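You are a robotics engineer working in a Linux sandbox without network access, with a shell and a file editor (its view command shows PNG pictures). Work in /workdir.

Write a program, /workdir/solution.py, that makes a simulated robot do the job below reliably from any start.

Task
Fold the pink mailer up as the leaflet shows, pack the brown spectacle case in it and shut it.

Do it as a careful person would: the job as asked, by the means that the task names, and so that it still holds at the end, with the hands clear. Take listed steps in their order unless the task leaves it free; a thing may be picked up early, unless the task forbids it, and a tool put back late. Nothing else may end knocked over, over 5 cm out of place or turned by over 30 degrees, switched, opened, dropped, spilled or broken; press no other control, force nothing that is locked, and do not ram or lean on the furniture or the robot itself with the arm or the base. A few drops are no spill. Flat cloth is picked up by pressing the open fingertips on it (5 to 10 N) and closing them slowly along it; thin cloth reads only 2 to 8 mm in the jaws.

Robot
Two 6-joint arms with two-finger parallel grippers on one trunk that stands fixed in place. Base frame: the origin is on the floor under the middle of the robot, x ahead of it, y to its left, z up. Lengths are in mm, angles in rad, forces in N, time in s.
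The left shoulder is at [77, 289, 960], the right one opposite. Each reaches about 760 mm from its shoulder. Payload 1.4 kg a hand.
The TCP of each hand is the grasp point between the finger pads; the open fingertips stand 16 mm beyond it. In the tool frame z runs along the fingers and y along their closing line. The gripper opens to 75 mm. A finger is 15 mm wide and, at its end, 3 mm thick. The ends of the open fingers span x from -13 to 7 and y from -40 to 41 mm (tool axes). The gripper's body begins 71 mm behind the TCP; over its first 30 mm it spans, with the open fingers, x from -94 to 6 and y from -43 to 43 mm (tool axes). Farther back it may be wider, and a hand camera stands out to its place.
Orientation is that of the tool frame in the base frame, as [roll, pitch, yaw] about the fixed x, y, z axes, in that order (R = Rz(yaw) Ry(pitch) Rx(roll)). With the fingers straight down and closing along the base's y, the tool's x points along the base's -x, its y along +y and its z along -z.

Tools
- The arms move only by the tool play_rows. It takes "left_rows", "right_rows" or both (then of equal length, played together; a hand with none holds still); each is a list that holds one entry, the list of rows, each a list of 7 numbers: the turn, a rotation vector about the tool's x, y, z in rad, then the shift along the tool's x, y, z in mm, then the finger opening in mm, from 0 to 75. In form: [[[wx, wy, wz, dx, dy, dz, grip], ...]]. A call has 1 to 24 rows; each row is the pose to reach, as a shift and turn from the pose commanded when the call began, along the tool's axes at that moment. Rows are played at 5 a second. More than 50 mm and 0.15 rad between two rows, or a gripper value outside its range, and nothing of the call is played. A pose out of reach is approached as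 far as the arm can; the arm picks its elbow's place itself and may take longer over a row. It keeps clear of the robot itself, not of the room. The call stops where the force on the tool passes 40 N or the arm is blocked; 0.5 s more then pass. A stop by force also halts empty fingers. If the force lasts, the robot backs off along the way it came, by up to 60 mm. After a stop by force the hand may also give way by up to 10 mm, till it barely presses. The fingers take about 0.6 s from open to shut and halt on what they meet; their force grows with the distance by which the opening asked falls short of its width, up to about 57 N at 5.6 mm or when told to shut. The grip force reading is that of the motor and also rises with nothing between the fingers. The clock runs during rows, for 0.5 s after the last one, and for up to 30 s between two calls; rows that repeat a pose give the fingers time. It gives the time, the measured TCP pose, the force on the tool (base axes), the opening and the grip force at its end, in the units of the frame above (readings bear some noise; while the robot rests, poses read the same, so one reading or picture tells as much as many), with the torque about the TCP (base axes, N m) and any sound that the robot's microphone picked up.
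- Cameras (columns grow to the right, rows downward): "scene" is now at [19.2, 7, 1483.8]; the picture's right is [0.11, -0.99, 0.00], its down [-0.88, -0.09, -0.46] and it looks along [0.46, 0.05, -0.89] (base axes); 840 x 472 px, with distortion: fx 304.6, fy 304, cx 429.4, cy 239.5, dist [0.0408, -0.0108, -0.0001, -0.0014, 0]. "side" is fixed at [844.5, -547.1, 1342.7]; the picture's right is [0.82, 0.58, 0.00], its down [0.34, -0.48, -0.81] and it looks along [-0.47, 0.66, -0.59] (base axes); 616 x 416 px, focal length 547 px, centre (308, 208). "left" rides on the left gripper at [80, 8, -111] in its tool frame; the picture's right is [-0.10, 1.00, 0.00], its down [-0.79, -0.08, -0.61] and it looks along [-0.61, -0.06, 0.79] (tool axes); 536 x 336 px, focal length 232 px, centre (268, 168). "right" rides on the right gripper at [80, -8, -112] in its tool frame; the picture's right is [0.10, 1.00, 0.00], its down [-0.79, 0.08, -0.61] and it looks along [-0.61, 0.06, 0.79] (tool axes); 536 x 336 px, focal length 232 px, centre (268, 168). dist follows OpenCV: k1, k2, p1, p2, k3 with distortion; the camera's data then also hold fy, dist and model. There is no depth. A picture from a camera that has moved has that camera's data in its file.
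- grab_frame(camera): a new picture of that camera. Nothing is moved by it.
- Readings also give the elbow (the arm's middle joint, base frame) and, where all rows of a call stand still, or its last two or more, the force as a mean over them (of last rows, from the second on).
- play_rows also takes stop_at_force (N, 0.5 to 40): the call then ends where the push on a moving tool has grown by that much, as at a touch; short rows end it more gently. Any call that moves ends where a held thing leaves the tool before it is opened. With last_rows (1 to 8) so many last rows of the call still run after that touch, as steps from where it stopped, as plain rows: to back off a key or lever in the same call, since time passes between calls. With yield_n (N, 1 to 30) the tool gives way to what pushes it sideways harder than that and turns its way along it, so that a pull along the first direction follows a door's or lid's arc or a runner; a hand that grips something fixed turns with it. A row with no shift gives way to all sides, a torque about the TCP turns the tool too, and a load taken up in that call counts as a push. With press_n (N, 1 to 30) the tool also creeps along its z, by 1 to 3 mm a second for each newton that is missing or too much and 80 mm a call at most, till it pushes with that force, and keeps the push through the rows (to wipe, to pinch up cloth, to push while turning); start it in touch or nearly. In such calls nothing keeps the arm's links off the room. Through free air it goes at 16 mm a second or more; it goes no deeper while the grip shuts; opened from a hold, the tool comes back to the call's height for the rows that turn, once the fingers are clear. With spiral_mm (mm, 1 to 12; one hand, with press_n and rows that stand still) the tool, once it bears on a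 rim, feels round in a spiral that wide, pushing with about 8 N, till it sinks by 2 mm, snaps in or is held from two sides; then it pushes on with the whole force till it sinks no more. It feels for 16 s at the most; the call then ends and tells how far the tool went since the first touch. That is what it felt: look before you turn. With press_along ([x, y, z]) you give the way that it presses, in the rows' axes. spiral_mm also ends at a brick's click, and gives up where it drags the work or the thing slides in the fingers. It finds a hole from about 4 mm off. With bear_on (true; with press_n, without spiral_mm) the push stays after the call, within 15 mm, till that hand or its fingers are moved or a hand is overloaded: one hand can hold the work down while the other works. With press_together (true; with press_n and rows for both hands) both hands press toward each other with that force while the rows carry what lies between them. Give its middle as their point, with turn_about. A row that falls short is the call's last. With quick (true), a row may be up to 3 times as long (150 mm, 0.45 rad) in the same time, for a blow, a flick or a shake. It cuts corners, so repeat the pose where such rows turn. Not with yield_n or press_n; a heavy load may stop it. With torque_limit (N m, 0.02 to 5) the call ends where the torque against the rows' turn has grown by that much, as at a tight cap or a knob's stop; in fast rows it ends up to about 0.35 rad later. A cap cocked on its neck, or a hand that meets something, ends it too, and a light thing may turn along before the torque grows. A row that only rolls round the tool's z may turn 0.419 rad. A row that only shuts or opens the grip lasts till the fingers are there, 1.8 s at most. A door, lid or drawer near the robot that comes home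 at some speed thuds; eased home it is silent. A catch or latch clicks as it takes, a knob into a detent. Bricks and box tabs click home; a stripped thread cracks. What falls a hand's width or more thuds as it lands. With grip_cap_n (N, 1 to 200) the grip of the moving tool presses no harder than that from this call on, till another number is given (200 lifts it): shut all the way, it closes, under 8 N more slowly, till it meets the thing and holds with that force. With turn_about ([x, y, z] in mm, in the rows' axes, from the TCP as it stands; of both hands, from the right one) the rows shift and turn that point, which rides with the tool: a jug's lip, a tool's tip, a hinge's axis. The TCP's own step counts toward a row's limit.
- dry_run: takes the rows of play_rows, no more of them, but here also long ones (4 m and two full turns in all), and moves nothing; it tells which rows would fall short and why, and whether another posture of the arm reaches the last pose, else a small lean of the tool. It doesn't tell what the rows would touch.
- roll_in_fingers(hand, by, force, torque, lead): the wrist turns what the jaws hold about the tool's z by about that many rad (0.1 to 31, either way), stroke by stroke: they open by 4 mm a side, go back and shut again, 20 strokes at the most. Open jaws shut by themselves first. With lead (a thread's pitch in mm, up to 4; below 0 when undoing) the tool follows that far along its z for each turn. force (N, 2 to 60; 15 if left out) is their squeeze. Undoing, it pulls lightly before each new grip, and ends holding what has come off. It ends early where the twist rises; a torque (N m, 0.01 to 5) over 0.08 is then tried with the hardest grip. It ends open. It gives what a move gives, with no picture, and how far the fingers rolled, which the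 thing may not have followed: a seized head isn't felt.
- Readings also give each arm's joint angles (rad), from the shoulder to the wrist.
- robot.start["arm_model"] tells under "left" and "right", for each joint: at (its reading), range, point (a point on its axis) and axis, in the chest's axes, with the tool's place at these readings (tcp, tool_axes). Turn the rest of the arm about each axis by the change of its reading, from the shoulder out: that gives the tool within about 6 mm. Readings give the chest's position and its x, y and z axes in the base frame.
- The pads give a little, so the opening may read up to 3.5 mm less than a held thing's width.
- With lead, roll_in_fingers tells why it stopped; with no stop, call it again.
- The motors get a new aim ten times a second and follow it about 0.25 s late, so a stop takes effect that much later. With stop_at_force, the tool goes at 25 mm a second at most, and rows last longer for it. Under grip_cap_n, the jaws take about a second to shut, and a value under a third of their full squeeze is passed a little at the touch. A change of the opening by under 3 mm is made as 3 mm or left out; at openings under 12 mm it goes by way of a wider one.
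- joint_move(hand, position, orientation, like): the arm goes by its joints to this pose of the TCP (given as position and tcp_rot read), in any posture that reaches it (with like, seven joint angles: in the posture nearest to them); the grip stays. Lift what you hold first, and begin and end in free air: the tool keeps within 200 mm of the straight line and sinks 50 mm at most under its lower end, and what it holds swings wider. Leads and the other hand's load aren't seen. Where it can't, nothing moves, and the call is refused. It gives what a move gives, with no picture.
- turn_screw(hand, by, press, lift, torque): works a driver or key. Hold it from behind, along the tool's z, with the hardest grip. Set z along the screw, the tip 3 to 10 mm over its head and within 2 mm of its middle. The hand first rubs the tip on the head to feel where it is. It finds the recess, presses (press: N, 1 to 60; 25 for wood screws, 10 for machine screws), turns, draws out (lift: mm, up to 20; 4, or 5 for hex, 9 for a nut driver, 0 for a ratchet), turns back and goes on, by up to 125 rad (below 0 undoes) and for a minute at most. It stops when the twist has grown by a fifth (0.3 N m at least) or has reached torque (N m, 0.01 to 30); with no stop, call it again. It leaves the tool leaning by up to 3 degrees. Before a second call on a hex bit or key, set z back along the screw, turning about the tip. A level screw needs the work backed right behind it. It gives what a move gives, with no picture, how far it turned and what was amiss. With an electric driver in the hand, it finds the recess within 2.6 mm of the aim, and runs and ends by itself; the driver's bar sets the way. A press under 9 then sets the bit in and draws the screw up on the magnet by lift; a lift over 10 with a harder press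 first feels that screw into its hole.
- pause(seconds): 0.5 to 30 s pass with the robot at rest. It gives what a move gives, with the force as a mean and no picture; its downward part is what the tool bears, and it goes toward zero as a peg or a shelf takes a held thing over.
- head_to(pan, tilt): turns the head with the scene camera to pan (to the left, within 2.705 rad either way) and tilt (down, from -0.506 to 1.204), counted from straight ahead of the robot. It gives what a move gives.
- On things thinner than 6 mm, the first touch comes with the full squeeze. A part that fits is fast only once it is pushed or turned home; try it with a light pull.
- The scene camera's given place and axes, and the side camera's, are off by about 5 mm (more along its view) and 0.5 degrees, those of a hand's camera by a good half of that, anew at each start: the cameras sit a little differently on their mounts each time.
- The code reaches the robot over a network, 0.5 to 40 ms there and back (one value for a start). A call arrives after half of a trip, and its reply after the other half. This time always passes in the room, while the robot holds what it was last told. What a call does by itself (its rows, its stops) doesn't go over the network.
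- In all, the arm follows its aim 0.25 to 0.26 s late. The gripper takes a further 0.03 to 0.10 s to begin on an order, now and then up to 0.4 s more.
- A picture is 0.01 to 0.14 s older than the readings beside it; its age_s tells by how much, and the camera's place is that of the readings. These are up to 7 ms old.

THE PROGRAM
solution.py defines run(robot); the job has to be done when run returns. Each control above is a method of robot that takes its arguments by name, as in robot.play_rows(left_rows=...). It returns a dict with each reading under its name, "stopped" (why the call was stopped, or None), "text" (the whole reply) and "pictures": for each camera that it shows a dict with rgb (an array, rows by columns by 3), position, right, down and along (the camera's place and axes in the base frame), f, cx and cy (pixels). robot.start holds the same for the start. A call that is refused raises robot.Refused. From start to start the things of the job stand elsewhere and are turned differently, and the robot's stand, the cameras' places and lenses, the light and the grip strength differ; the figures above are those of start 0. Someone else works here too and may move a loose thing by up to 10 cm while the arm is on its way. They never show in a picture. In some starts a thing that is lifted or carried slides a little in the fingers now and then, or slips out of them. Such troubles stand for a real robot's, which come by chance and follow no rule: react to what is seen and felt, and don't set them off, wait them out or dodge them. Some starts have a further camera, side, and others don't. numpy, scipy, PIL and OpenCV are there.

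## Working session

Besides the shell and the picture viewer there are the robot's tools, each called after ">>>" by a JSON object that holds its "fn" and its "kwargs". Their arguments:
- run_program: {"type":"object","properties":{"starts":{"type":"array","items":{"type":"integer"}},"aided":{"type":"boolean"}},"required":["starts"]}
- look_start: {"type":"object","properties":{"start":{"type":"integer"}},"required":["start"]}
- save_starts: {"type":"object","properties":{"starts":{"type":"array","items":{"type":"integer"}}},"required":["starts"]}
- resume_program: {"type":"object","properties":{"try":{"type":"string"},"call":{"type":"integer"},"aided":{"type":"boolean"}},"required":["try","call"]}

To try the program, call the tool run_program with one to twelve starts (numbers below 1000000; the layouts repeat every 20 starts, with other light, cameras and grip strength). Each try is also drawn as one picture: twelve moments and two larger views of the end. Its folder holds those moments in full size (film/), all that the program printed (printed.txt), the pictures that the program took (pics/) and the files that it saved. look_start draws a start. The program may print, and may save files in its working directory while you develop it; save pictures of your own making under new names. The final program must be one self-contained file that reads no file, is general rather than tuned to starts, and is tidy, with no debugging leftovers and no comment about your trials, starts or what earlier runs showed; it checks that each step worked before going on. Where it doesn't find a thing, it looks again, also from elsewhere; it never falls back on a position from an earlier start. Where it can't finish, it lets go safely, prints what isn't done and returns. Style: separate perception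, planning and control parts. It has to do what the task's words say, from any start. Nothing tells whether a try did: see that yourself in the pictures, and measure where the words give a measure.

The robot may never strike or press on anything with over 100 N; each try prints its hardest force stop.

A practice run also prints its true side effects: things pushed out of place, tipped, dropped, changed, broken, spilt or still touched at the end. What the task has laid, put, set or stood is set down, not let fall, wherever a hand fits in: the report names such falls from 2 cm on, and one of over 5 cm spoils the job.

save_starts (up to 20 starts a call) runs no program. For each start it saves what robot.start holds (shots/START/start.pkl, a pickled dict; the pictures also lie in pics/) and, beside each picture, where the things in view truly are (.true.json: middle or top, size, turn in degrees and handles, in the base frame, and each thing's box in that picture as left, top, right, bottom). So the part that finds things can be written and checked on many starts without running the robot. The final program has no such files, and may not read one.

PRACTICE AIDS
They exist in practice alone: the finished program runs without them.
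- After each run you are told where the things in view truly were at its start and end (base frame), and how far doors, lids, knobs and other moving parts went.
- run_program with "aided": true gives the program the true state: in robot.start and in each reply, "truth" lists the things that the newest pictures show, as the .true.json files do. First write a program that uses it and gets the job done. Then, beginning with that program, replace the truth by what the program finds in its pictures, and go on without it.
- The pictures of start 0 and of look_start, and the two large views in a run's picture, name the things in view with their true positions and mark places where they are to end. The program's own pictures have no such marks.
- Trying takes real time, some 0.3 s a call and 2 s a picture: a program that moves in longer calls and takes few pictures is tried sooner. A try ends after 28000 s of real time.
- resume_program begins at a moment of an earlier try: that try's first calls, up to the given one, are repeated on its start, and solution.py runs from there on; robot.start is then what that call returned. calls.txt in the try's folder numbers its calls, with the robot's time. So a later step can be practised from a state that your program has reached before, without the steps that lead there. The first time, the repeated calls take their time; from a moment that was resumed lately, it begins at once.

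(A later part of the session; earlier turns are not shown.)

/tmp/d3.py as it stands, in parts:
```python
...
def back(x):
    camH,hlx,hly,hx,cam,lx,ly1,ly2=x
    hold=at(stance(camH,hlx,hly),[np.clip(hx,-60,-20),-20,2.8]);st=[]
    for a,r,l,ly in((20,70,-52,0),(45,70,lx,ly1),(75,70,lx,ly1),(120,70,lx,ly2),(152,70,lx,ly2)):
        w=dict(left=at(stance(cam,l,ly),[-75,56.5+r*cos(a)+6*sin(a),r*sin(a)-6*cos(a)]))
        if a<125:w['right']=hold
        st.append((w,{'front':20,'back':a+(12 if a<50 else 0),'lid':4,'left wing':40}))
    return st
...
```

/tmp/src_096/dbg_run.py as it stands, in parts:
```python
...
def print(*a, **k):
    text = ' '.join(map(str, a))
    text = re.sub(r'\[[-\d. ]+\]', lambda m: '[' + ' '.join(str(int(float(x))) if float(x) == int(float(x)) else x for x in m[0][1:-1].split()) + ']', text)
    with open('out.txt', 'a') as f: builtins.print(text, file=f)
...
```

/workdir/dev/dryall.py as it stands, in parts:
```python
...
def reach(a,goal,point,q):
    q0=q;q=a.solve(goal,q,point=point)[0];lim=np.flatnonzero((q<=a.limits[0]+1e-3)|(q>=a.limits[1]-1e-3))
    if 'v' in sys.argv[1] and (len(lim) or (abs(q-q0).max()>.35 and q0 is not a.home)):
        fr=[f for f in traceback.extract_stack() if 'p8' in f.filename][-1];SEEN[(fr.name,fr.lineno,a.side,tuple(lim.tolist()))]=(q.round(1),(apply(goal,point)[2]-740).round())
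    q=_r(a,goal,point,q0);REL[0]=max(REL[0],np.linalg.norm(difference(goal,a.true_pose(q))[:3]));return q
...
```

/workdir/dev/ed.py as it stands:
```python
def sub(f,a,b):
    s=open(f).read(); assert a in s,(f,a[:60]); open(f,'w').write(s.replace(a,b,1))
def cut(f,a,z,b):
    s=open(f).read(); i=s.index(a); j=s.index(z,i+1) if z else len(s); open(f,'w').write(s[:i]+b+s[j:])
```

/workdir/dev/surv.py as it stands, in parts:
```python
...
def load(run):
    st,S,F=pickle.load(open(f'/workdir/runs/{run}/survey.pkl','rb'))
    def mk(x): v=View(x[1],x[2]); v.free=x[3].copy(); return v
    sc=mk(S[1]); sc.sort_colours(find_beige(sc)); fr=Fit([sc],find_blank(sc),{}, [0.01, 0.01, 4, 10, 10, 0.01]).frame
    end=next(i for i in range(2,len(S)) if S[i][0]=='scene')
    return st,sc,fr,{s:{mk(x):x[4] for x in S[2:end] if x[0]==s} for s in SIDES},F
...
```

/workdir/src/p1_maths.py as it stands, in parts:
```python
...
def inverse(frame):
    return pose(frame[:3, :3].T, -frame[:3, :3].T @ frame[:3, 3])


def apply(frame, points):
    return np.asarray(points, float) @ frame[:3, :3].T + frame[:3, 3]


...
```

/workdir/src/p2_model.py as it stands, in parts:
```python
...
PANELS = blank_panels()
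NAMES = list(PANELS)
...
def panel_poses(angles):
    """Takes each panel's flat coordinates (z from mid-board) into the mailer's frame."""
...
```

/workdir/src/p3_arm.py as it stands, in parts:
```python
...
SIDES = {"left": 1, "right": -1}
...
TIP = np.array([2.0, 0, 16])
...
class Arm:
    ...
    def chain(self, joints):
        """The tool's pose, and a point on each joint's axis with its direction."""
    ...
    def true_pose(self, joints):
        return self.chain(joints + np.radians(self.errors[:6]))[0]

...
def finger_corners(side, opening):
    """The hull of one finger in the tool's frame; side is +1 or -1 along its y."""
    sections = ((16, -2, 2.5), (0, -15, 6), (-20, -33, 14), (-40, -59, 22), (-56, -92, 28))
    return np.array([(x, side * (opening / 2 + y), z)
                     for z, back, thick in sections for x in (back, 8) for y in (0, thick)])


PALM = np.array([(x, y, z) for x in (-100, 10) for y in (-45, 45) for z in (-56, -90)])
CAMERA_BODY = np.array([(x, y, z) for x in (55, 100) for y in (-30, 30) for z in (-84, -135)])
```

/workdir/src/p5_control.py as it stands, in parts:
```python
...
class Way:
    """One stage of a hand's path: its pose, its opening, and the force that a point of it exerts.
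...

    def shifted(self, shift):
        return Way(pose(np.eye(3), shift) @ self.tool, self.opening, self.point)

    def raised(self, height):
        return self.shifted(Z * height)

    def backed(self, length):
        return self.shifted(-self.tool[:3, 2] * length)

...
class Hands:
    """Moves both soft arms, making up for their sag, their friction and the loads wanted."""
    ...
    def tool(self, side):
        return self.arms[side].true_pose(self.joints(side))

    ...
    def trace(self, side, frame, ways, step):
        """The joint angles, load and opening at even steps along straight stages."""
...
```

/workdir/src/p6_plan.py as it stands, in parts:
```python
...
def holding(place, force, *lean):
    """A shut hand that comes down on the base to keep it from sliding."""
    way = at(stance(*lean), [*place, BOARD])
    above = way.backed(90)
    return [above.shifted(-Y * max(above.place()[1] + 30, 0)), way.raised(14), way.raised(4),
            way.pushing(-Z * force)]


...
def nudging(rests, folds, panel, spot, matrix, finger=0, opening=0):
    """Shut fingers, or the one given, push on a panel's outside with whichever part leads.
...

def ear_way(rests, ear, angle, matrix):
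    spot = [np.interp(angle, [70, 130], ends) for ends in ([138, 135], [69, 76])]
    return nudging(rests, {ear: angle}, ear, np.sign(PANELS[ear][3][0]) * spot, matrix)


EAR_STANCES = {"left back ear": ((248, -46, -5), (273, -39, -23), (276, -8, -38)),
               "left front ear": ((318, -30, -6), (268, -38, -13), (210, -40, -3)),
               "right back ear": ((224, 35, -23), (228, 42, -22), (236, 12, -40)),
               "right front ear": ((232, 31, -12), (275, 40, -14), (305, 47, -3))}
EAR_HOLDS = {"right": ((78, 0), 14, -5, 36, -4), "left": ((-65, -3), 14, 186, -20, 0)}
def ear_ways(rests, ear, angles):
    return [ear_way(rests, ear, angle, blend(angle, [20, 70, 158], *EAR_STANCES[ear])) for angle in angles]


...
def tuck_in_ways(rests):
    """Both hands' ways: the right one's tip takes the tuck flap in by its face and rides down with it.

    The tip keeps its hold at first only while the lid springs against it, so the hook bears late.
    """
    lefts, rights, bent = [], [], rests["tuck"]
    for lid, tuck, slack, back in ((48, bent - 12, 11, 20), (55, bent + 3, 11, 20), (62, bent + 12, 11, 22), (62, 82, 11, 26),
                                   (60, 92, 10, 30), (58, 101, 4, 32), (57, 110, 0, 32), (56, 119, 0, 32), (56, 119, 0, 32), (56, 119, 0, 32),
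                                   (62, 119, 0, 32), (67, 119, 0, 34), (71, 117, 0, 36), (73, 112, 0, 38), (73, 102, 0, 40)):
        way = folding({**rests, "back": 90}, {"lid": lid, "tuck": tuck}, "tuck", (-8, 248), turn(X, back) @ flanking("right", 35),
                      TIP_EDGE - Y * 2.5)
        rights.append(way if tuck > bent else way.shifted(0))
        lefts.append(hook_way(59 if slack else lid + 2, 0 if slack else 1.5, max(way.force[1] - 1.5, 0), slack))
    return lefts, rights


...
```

```bash
cd /workdir; cat > /tmp/t.py <<'E'
import glob,pickle
exec(''.join(open(f).read() for f in sorted(glob.glob('/workdir/src/p[1-9]_*.py'))))
np.set_printoptions(suppress=True,linewidth=200)
for run,n in (('138_start1013',11),):
    d=pickle.load(open(f'runs/{run}/s{n}.pkl','rb')); st=pickle.load(open('shots/1013/start.pkl','rb'))
    h=Hands(type('R',(),dict(start=st)))
    for s in SIDES: vars(h.arms[s]).update(d['arms'][s])
    rests=dict(d['angles']); F=d['frame']; print({k:round(v) for k,v in rests.items()}, d['errors']['left'].round(1), d['errors']['right'].round(1))
    rests['left back ear']=78; back=ear_ways(rests,'left back ear',[100])[-1].backed(100); arm=h.arms['left']
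    h.goal['left']=arm.reach(F@back.tool,back.point,arm.home); h.opening['left']=0
    ear='left front ear'; w=ear_ways(rests,ear,[rests[ear]-25])[0]
    R=holding(*EAR_HOLDS['right'])[-1].tool; hull=np.vstack([finger_corners(1,0),finger_corners(-1,0),PALM,CAMERA_BODY])
    for k,(j,_,_) in enumerate(h.trace('left',F,[w.raised(70),w.backed(0)],12)):
        T=inverse(F)@arm.true_pose(j); print(k+1,apply(T,TIP).round(),'cam',apply(T,CAMERA_BODY).mean(0).round(),apply(F@T,CAMERA_BODY).min(0).round(),'q',np.degrees(j).round(), 'wrist',arm.chain(j)[1][3].round())
E
OMP_NUM_THREADS=1 python3 /tmp/t.py; grep -n "LOOK11" runs/138_start1013/out.txt; ./step 138_start1013 'fold ears left 2' 150 | head -4
```

```text
{'front': 83, 'back': 79, 'lid': -1, 'tuck': 1, 'left outer': 0, 'left top': 2, 'left inner': 23, 'left front ear': -22, 'left back ear': -7, 'left wing': 1, 'right outer': 2, 'right top': -1, 'right inner': 16, 'right front ear': -21, 'right back ear': -8, 'right wing': -3} [-2.8 -0.4  1.  -0.8 -1.1 -2.1  0.3 -0.  -0.   2.4 -0.5 -1.7] [ 1.9  0.4 -0.1 -4.3  0.6 -1.3 -0.1  0.2  0.1 -0.8  3.6 -2.5]
1 [-131.  -37.   99.] cam [-170. -158.  171.] [175.  43. 868.] q [ 34.   1. 144.  -3.  94.  61.] wrist [ 237.  179. 1059.]
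2 [-125.  -47.   96.] cam [-160. -165.  175.] [170.  30. 873.] q [ 36.   2. 143.  -1.  94.  66.] wrist [ 236.  173. 1057.]
3 [-119.  -57.   94.] cam [-150. -172.  179.] [167.  18. 878.] q [ 37.   2. 143.  -0.  93.  72.] wrist [ 234.  168. 1055.]
4 [-113.  -68.   91.] cam [-140. -178.  183.] [164.   7. 883.] q [ 39.   3. 143.   0.  92.  78.] wrist [ 232.  163. 1053.]
5 [-107.  -78.   88.] cam [-131. -183.  187.] [161.  -3. 888.] q [ 40.   4. 143.   0.  91.  83.] wrist [ 230.  158. 1050.]
6 [-101.  -88.   86.] cam [-121. -188.  191.] [160. -13. 893.] q [ 41.   5. 143.   0.  90.  89.] wrist [ 228.  153. 1047.]
7 [-95. -99.  83.] cam [-113. -192.  194.] [159. -22. 896.] q [ 43.   6. 143.   0.  89.  94.] wrist [ 225.  148. 1042.]
8 [ -88. -109.   81.] cam [-105. -196.  197.] [158. -30. 898.] q [ 44.   7. 144.  -1.  88. 100.] wrist [ 221.  144. 1038.]
9 [ -82. -119.   78.] cam [ -97. -199.  200.] [158. -38. 900.] q [ 46.   8. 144.  -2.  87. 106.] wrist [ 217.  140. 1033.]
10 [ -76. -129.   76.] cam [ -89. -202.  202.] [159. -45. 902.] q [ 47.   9. 145.  -3.  86. 112.] wrist [ 212.  136. 1027.]
11 [ -72. -141.   73.] cam [ -86. -206.  204.] [157. -49. 903.] q [ 48.  10. 145.  -5.  83. 115.] wrist [ 209.  133. 1022.]
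12 [ -72. -141.   61.] cam [ -86. -206.  192.] [157. -49. 891.] q [ 48.  13. 146.  -8.  83. 115.] wrist [ 209.  133. 1010.]
13 [ -72. -141.   49.] cam [ -86. -206.  180.] [157. -49. 879.] q [ 48.  16. 146. -12.  83. 115.] wrist [209. 133. 998.]
14 [ -72. -141.   38.] cam [ -86. -206.  169.] [157. -49. 868.] q [ 48.  19. 147. -15.  83. 115.] wrist [209. 133. 986.]
15 [ -72. -141.   26.] cam [ -86. -206.  157.] [157. -49. 856.] q [ 48.  22. 147. -19.  83. 115.] wrist [209. 133. 974.]
16 [ -72. -141.   14.] cam [ -86. -206.  145.] [157. -49. 844.] q [ 48.  26. 147. -22.  83. 115.] wrist [209. 133. 962.]
17 [ -72. -141.    3.] cam [ -86. -206.  134.] [157. -49. 833.] q [ 48.  29. 147. -26.  83. 115.] wrist [209. 133. 950.]
138:LOOK11 call 262 t484 at 422,-22,-70 moved [0 0 -4] vs [-1 1 -2] 0.85 front=82 back=78 LI=27 LFE=-23 LBE=-8 RI=21 RFE=-23 RBE=-8 cpu3 ERR 
>> fold ears left 2
  .l [-144 -85 25] err [-1 -1 0] F0+0 box [1 0 2] lid=2
  .l [-146 -64 19] err [1 0 1] F0+0 box [1 0 2] LFE=-5
  .l [-146 -46 18] err [0 0 -1] F0+0 box [1 0 2] LFE=15
```

```bash
cd /workdir; cat > /tmp/t.py <<'E'
import glob,pickle
exec(''.join(open(f).read() for f in sorted(glob.glob('/workdir/src/p[1-9]_*.py'))))
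np.set_printoptions(suppress=True,linewidth=200)
for ear in EAR_STANCES:
  for wall in (62,70,78,83,90,96):
    rests={**dict.fromkeys(NAMES[1:],0),'front':wall,'back':wall,ear:-20}; out=[]
    for a in (-55,-50,-45,-40,-35,-30,-20,-10,0,20,40,70,100,130,158):
        w=ear_ways(rests,ear,[a])[0]; spot=np.sign(PANELS[ear][3][0])*[np.interp(a,[70,130],e) for e in ([138,135],[69,76])]
        p=apply(panel_poses({**rests,ear:a})[NAMES.index(ear)],[*spot,0]); out.append(round(np.linalg.norm(apply(w.tool,TIP)-p)))
    print(ear,wall,out)
E
OMP_NUM_THREADS=1 python3 /tmp/t.py; for d in runs/13[18]*; do grep -B1 -m1 '>> fold ears left' $d/out.txt | grep -o 'front=[0-9]*\|[LR][FB]E=[-0-9]*' | tr '\n' ' '; echo; done
```

```text
left back ear 62 [47, 45, 43, 43, 40, 37, 33, 26, 18, 11, 8, 6, 4, 4, 4]
left back ear 70 [39, 38, 35, 34, 31, 31, 27, 23, 17, 10, 7, 6, 4, 4, 4]
left back ear 78 [34, 31, 30, 26, 26, 26, 22, 18, 15, 9, 7, 6, 4, 4, 4]
left back ear 83 [30, 29, 26, 24, 22, 21, 20, 17, 13, 8, 7, 6, 4, 5, 5]
left back ear 90 [26, 25, 22, 20, 20, 19, 16, 14, 12, 8, 7, 6, 4, 5, 5]
left back ear 96 [25, 24, 21, 18, 16, 15, 14, 11, 10, 8, 7, 6, 4, 5, 8]
left front ear 62 [84, 86, 86, 87, 86, 59, 29, 19, 14, 12, 7, 5, 4, 4, 6]
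left front ear 70 [83, 84, 85, 85, 84, 51, 28, 18, 13, 9, 6, 5, 4, 4, 6]
left front ear 78 [81, 82, 83, 76, 62, 49, 22, 17, 13, 8, 6, 4, 4, 4, 5]
left front ear 83 [80, 81, 68, 55, 48, 42, 22, 17, 13, 7, 6, 4, 4, 4, 5]
left front ear 90 [59, 53, 47, 41, 36, 35, 20, 16, 12, 7, 5, 4, 4, 4, 9]
left front ear 96 [46, 40, 40, 35, 34, 29, 19, 15, 11, 6, 5, 4, 4, 4, 13]
right back ear 62 [59, 60, 61, 61, 61, 61, 44, 32, 22, 17, 10, 7, 6, 4, 3]
right back ear 70 [58, 59, 60, 60, 60, 59, 38, 27, 20, 15, 9, 7, 6, 4, 3]
right back ear 78 [57, 58, 58, 59, 58, 53, 33, 24, 19, 12, 7, 7, 6, 4, 4]
right back ear 83 [56, 57, 57, 57, 57, 48, 32, 23, 19, 12, 8, 7, 6, 4, 4]
right back ear 90 [54, 55, 55, 47, 43, 39, 30, 22, 18, 11, 8, 7, 6, 3, 5]
right back ear 96 [49, 45, 45, 41, 37, 33, 25, 21, 16, 10, 8, 7, 6, 4, 5]
right front ear 62 [83, 83, 84, 85, 85, 84, 39, 22, 14, 9, 7, 5, 3, 5, 7]
right front ear 70 [81, 81, 82, 82, 69, 56, 33, 21, 14, 9, 7, 5, 3, 6, 7]
right front ear 78 [79, 65, 59, 53, 47, 42, 31, 20, 13, 8, 6, 4, 4, 6, 7]
right front ear 83 [59, 51, 45, 41, 40, 35, 25, 19, 13, 8, 6, 4, 4, 6, 7]
right front ear 90 [45, 40, 35, 34, 33, 29, 23, 15, 12, 7, 5, 4, 4, 6, 7]
right front ear 96 [39, 34, 33, 28, 27, 23, 21, 14, 11, 7, 5, 4, 4, 5, 10]
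front=87 LFE=-33 LBE=-9 RFE=-33 RBE=-9 
front=88 LFE=-37 LBE=-5 RFE=-37 RBE=-5 
front=88 LFE=-36 LBE=-6 RFE=-36 RBE=-6 
front=85 LFE=-35 LBE=-4 RFE=-35 RBE=-4 
front=87 LFE=-36 LBE=-6 RFE=-36 RBE=-6 
front=88 LFE=-38 LBE=-7 RFE=-36 RBE=-7 
front=90 LFE=-39 LBE=-4 RFE=-36 RBE=-4 
front=87 LFE=-36 LBE=-7 RFE=-36 RBE=-7 
front=89 LFE=-38 LBE=-8 RFE=-36 RBE=-8 
front=86 LFE=-36 LBE=-8 RFE=-36 RBE=-8 
front=86 LFE=-33 LBE=-7 RFE=-33 RBE=-7 
front=88 LFE=-37 LBE=-8 RFE=-37 RBE=-8 
front=81 LFE=-17 LBE=-6 RFE=-17 RBE=-6 
front=88 LFE=-38 LBE=-7 RFE=-36 RBE=-7 
front=82 LFE=-23 LBE=-8 RFE=-23 RBE=-8 
front=89 LFE=-39 LBE=-6 RFE=-37 RBE=-6 
front=84 LFE=-32 LBE=-8 RFE=-32 RBE=-8 
front=88 LFE=-36 LBE=-6 RFE=-36 RBE=-6 
front=87 LFE=-36 LBE=-7 RFE=-36 RBE=-7 

front=91 LFE=-38 LBE=-7 RFE=-37 RBE=-7 
```

```bash
cd /workdir; cat > /tmp/t.py <<'E'
import glob,pickle
exec(''.join(open(f).read() for f in sorted(glob.glob('/workdir/src/p[1-9]_*.py'))))
np.set_printoptions(suppress=True,linewidth=200)
for ear in EAR_STANCES:
  for wall,r in ((72,-10),(82,-22),(88,-36)) if 'front' in ear else ((66,-7),(78,-7)):
    rests={**dict.fromkeys(NAMES[1:],0),'front':wall,'back':wall,ear:r}
    print(ear,wall,[apply(w.tool,TIP).round().astype(int).tolist() for w in ear_ways(rests,ear,np.linspace(r-25,140,10)[:5])])
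E
OMP_NUM_THREADS=1 python3 /tmp/t.py; grep -l "force on the tool passed" runs/1[2-3]*/out.txt | while read f; do echo $f $(grep -h "^[a-z_]*: .*force on the tool" $f | cut -c1-45); done; ls dev
```

```text
left back ear 66 [[-113, 110, -9], [-131, 95, -2], [-139, 70, 9], [-138, 53, 17], [-131, 39, 23]]
left back ear 78 [[-118, 103, 4], [-132, 88, 7], [-139, 66, 12], [-137, 48, 16], [-130, 34, 19]]
left front ear 72 [[-82, -149, -16], [-130, -92, 3], [-139, -70, 10], [-137, -51, 16], [-131, -37, 21]]
left front ear 82 [[-70, -140, 2], [-119, -106, 7], [-137, -76, 11], [-139, -55, 14], [-133, -38, 17]]
left front ear 88 [[-52, -130, 11], [-102, -117, 12], [-131, -88, 13], [-139, -63, 14], [-136, -42, 14]]
right back ear 66 [[99, 129, -17], [129, 101, -5], [140, 74, 7], [140, 56, 15], [132, 40, 23]]
right back ear 78 [[101, 129, -1], [131, 95, 6], [140, 71, 11], [139, 51, 15], [131, 35, 19]]
right front ear 72 [[95, -132, -10], [129, -96, 2], [139, -70, 10], [138, -51, 16], [131, -37, 21]]
right front ear 82 [[87, -124, 5], [118, -108, 7], [136, -78, 11], [139, -55, 14], [134, -38, 17]]
right front ear 88 [[65, -123, 12], [107, -111, 12], [131, -87, 13], [139, -63, 14], [136, -42, 14]]
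runs/124_start52/out.txt crease_side_wall: stopped in row 3 (left hand
runs/138_start1013/out.txt fold_ears: stopped in row 17 (left hand): the
bak124
bak131
bak132
base.py
cal.py
cal0.py
calib.py
carve.py
cast.py
crease.py
dryall.py
e1.py
e10.py
e11.py
e12.py
e13.py
e2.py
e3.py
e4.py
e5.py
e6.py
e7.py
e8.py
e9.py
ed.py
ev.py
expo.py
flatfit.py
fr.py
gfit.py
gparse.py
guardS.pkl
guardS2.pkl
kin.py
looks.py
looks_patch.py
model.py
mont.py
recal.py
rect.py
see.py
spheres.pkl
stiff.py
surv.py
t
top.py
tune.py
tune2.py
x0.py
```

```bash
cd /workdir/src; cat > /tmp/e.py <<'E'
exec(open('/workdir/dev/ed.py').read())
sub('p6_plan.py','''def ear_way(rests, ear, angle, matrix):
    spot = [np.interp(angle, [70, 130], ends) for ends in ([138, 135], [69, 76])]
    return nudging(rests, {ear: angle}, ear, np.sign(PANELS[ear][3][0]) * spot, matrix)
''','''def ear_way(rests, ear, angle, matrix):
    """Shut fingers behind an ear, clear of the table even where a leaning wall tips the ear down."""
    spot = [np.interp(angle, [70, 130], ends) for ends in ([138, 135], [69, 76])]
    way = nudging(rests, {ear: angle}, ear, np.sign(PANELS[ear][3][0]) * spot, matrix)
    way.tool[2, 3] += max(11 - apply(way.tool, TIP)[2], 0)
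    return way
''')
sub('p5_control.py','''    def shifted(self, shift):''','''    def eased(self):
        return Way(self.tool, self.opening, self.point)

    def shifted(self, shift):''')
import glob
for f in glob.glob('p[1-9]_*.py'):
    s=open(f).read(); open(f,'w').write(s.replace('.backed(0)','.eased()').replace('.shifted(0)','.eased()'))
E
python3 /tmp/e.py; ./mkclean; cd ..; awk 'length>110 {print FNR": "$0}' solution.py; python3 - <<'E'
import ast,re,collections
s=open('/workdir/solution.py').read(); t=ast.parse(s)
use=collections.Counter()
for n in ast.walk(t):
    if isinstance(n,ast.Name) and isinstance(n.ctx,ast.Load): use[n.id]+=1
    if isinstance(n,ast.Attribute) and isinstance(n.ctx,ast.Load): use[n.attr]+=1
for n in ast.walk(t):
    if isinstance(n,(ast.FunctionDef,ast.ClassDef)) and not use[n.name] and n.name!='__init__': print('unused def',n.name)
    if isinstance(n,ast.Attribute) and isinstance(n.ctx,ast.Store) and not use[n.attr]: print('unused attr',n.attr)
    if isinstance(n,ast.alias) and not use[n.asname or n.name]: print('unused import',n.name)
    if isinstance(n,ast.FunctionDef):
        L={x.id for x in ast.walk(n) if isinstance(x,ast.Name) and isinstance(x.ctx,ast.Load)}
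        S={x.id for x in ast.walk(n) if isinstance(x,ast.Name) and isinstance(x.ctx,ast.Store)}|{a.arg for a in n.args.args}
        if S-L-{'_','self'}: print('unused in',n.name,S-L-{'_','self'})
for n in t.body:
    if isinstance(n,ast.Assign):
        for x in ast.walk(n.targets[0]):
            if isinstance(x,ast.Name) and not use[x.id]: print('unused const',x.id)
print('no doc:',[n.name for n in t.body if isinstance(n,ast.FunctionDef) and not ast.get_docstring(n) and n.end_lineno-n.lineno>3])
E
```

```text
2452 lines
611:         brown = cv2.dilate((cv2.blur(view.brown.astype(np.float32), (5, 5)) > 0.5).astype(np.uint8), np.ones((5, 5)))
615:         steps = np.array([np.hypot(np.roll(light, -1, k) - light, 0.2 * (np.roll(view.pink, -1, k) - view.pink))
628:             result.append((index, pixels, np.linalg.solve(terms.T @ terms + 1e-4 * np.eye(3), terms.T @ (1 / points[:, 2]))))
638:                 cv2.fillPoly(inside, [np.round((pixels - corner - [left, top]) * 8).astype(np.int32)], 1, shift=3)
650:         (left, top), (right, bottom) = np.clip([pixels.min(0) - 2, pixels.max(0) + 3], 0, self.region.shape[::-1]).astype(int)
843:         hidden = np.concatenate([(view.project(hull) @ COMPASS.T).max(0) - extent for view, extent in extents.items()])
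918:         self.force, self.drive, self.torque = np.zeros((3, 3)) + np.broadcast_arrays(force, drive, torque, X)[:3]
1031:             lags = {side: way.place() + way.force * self.FLEX - apply(inverse(frame) @ self.tool(side), way.point)
1064:         self.opening, rows = {side: min(self.width(side) + (40 if self.width(side) > 1 else 0), OPEN) for side in SIDES}, {}
1068:             shifts = [back * a + up * b for a, b in ((0, 0), (0, 0), (0, 0), (20, 3), (45, 10), (65, 35), (75, 70))]
1124:                 short = re.search(r"row (\d+): ([^;]*); short by ([\d.]+) mm and ([\d.]+) rad", self.reading["text"])
1301:     level = max((pose(turn(Z, yaw), [0.5, 2, BOARD]) @ held.tool for yaw in (0, 180)), key=lambda tool: tool[0, 0])
1450:         matrix = blend(angle, [45, 70, 100, 135, 160], (278, -67, -5), (273, -62, 6), (268, -52, 14), (268, -46, 14), (268, -24, 8))
1459:     ways = [folding(rests, {"back": angle}, "back", (-77, 100), blend(angle, [60, 95], (285, -44, 13), (280, -44, 8)),
1553:     return [sheathing(side, push, *on_outer_wall(34, radius), opening, 27) for push, opening in ((3, 21), (2, 13), (2, 5))]
1571:                     np.interp(angle, [30, 75], [18, 30])).pushing(np.interp(angle, [35, 65], [1.5, 3.5]) * way, way)
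1578:             for height, opening, lean, press in ((38, 56, 59, 0), (38, 53, 46, 0), (39, 50, 34, 1), (39, 46, 18, 2),
1579:                                                  (35, 42, 7, 3), (29, 36, 2, 3), (24, 30, 0, 3), (21, 23, 0, 2))]
1631:     return Way(way.tool, opening, way.point, way.force * unbacked * (angle > rests[wing]), way.drive * unbacked)
1660:     keys = [(-5, 0, 33, 25, 25, 0), (6, 8, 32, 24, 28, 0.7), (20, 12, 30, 21, 33, 0.9), (42, 10, 25, 16, 38, 0.9),
1667:             radius, push = np.interp(lid - rests["lid"], [2, 37], [-1, -26]), -Z * 3 * (lid > rests["lid"] + 2)
1669:             ways.append(at(turn(X, back) @ flanking("right", lean), on_lid(folds, 10, 217.5 + radius), TIP_EDGE,
1687:     return at(matrix, front, TIP_EDGE - Y * (opening / 2 - slack), opening, force=down * force - Y * backing, drive=down)
1695:         edge, lean = on_lid({"lid": LID_AJAR, "tuck": tuck}, -8, 262.5), np.interp(slope, [135, 160, 188], [2, 14, 30])
1698:         rights.append(at(turn(X, lean) @ flanking("right", 45), tip, TIP_EDGE, force=push * force, drive=push))
1710:     for lid, tuck, slack, back in ((48, bent - 12, 11, 20), (55, bent + 3, 11, 20), (62, bent + 12, 11, 22), (62, 82, 11, 26),
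1711:                                    (60, 92, 10, 30), (58, 101, 4, 32), (57, 110, 0, 32), (56, 119, 0, 32), (56, 119, 0, 32), (56, 119, 0, 32),
1712:                                    (62, 119, 0, 32), (67, 119, 0, 34), (71, 117, 0, 36), (73, 112, 0, 38), (73, 102, 0, 40)):
1713:         way = folding({**rests, "back": 90}, {"lid": lid, "tuck": tuck}, "tuck", (-8, 248), turn(X, back) @ flanking("right", 35),
1716:         lefts.append(hook_way(59 if slack else lid + 2, 0 if slack else 1.5, max(way.force[1] - 1.5, 0), slack))
2045:     bench.hold("left", [under.shifted([-90, -40, 90]), under.shifted([-72, -5, 25]), under.shifted([-62, 0, 0]), under])
2061:     behind = ways[0].shifted(np.array([0, sin(rest), -cos(rest)]) * np.interp(rest, [45, 80], [26, 10]) + Z * 4)
2067:     bench.move("left", [back[-1].shifted([0, 22, -3]), back[-1].shifted([-60, 30, 20]), back[-1].shifted([-110, 15, 60])])
2076:     bench.hold("right", [ways[0].shifted([0, -30, 70]), ways[0].shifted([0, -14, 3]), ways[0].shifted([0, -3, 0])])
2122:     """Sets front and back wall upright against each other, so that their ears stand low enough for the rolls."""
2296:     bench.move("right", [ways[-1].shifted([0, 8, 40]), ways[-1].shifted([0, 30, 85]), ways[-1].shifted([40, 30, 110])])
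2300:     bench.hold("left", [hook.shifted([-110, 35, 70]), hook.shifted([0, 22, 28]), hook.shifted([0, 10, 4]), hook.shifted([0, 3, 0])])
2348:         self.name = " ".join([*step.__name__.split("_"), *(word for word in details if isinstance(word, str))])
2377:         yield Task(lift_of(angles, side) > 65 and f"{side} wall creased" in bench.felt, 4, crease_side_wall, side)
unused def run
no doc: ['can_reach', 'back_wall_ways', 'front_wall_ways', 'move_case', 'raise_front_wall', 'release_tray', 'pack_case', 'seat_case', 'wall_tasks', 'side_tasks', 'packing_tasks', 'closing_tasks', 'do_job', 'run']
```

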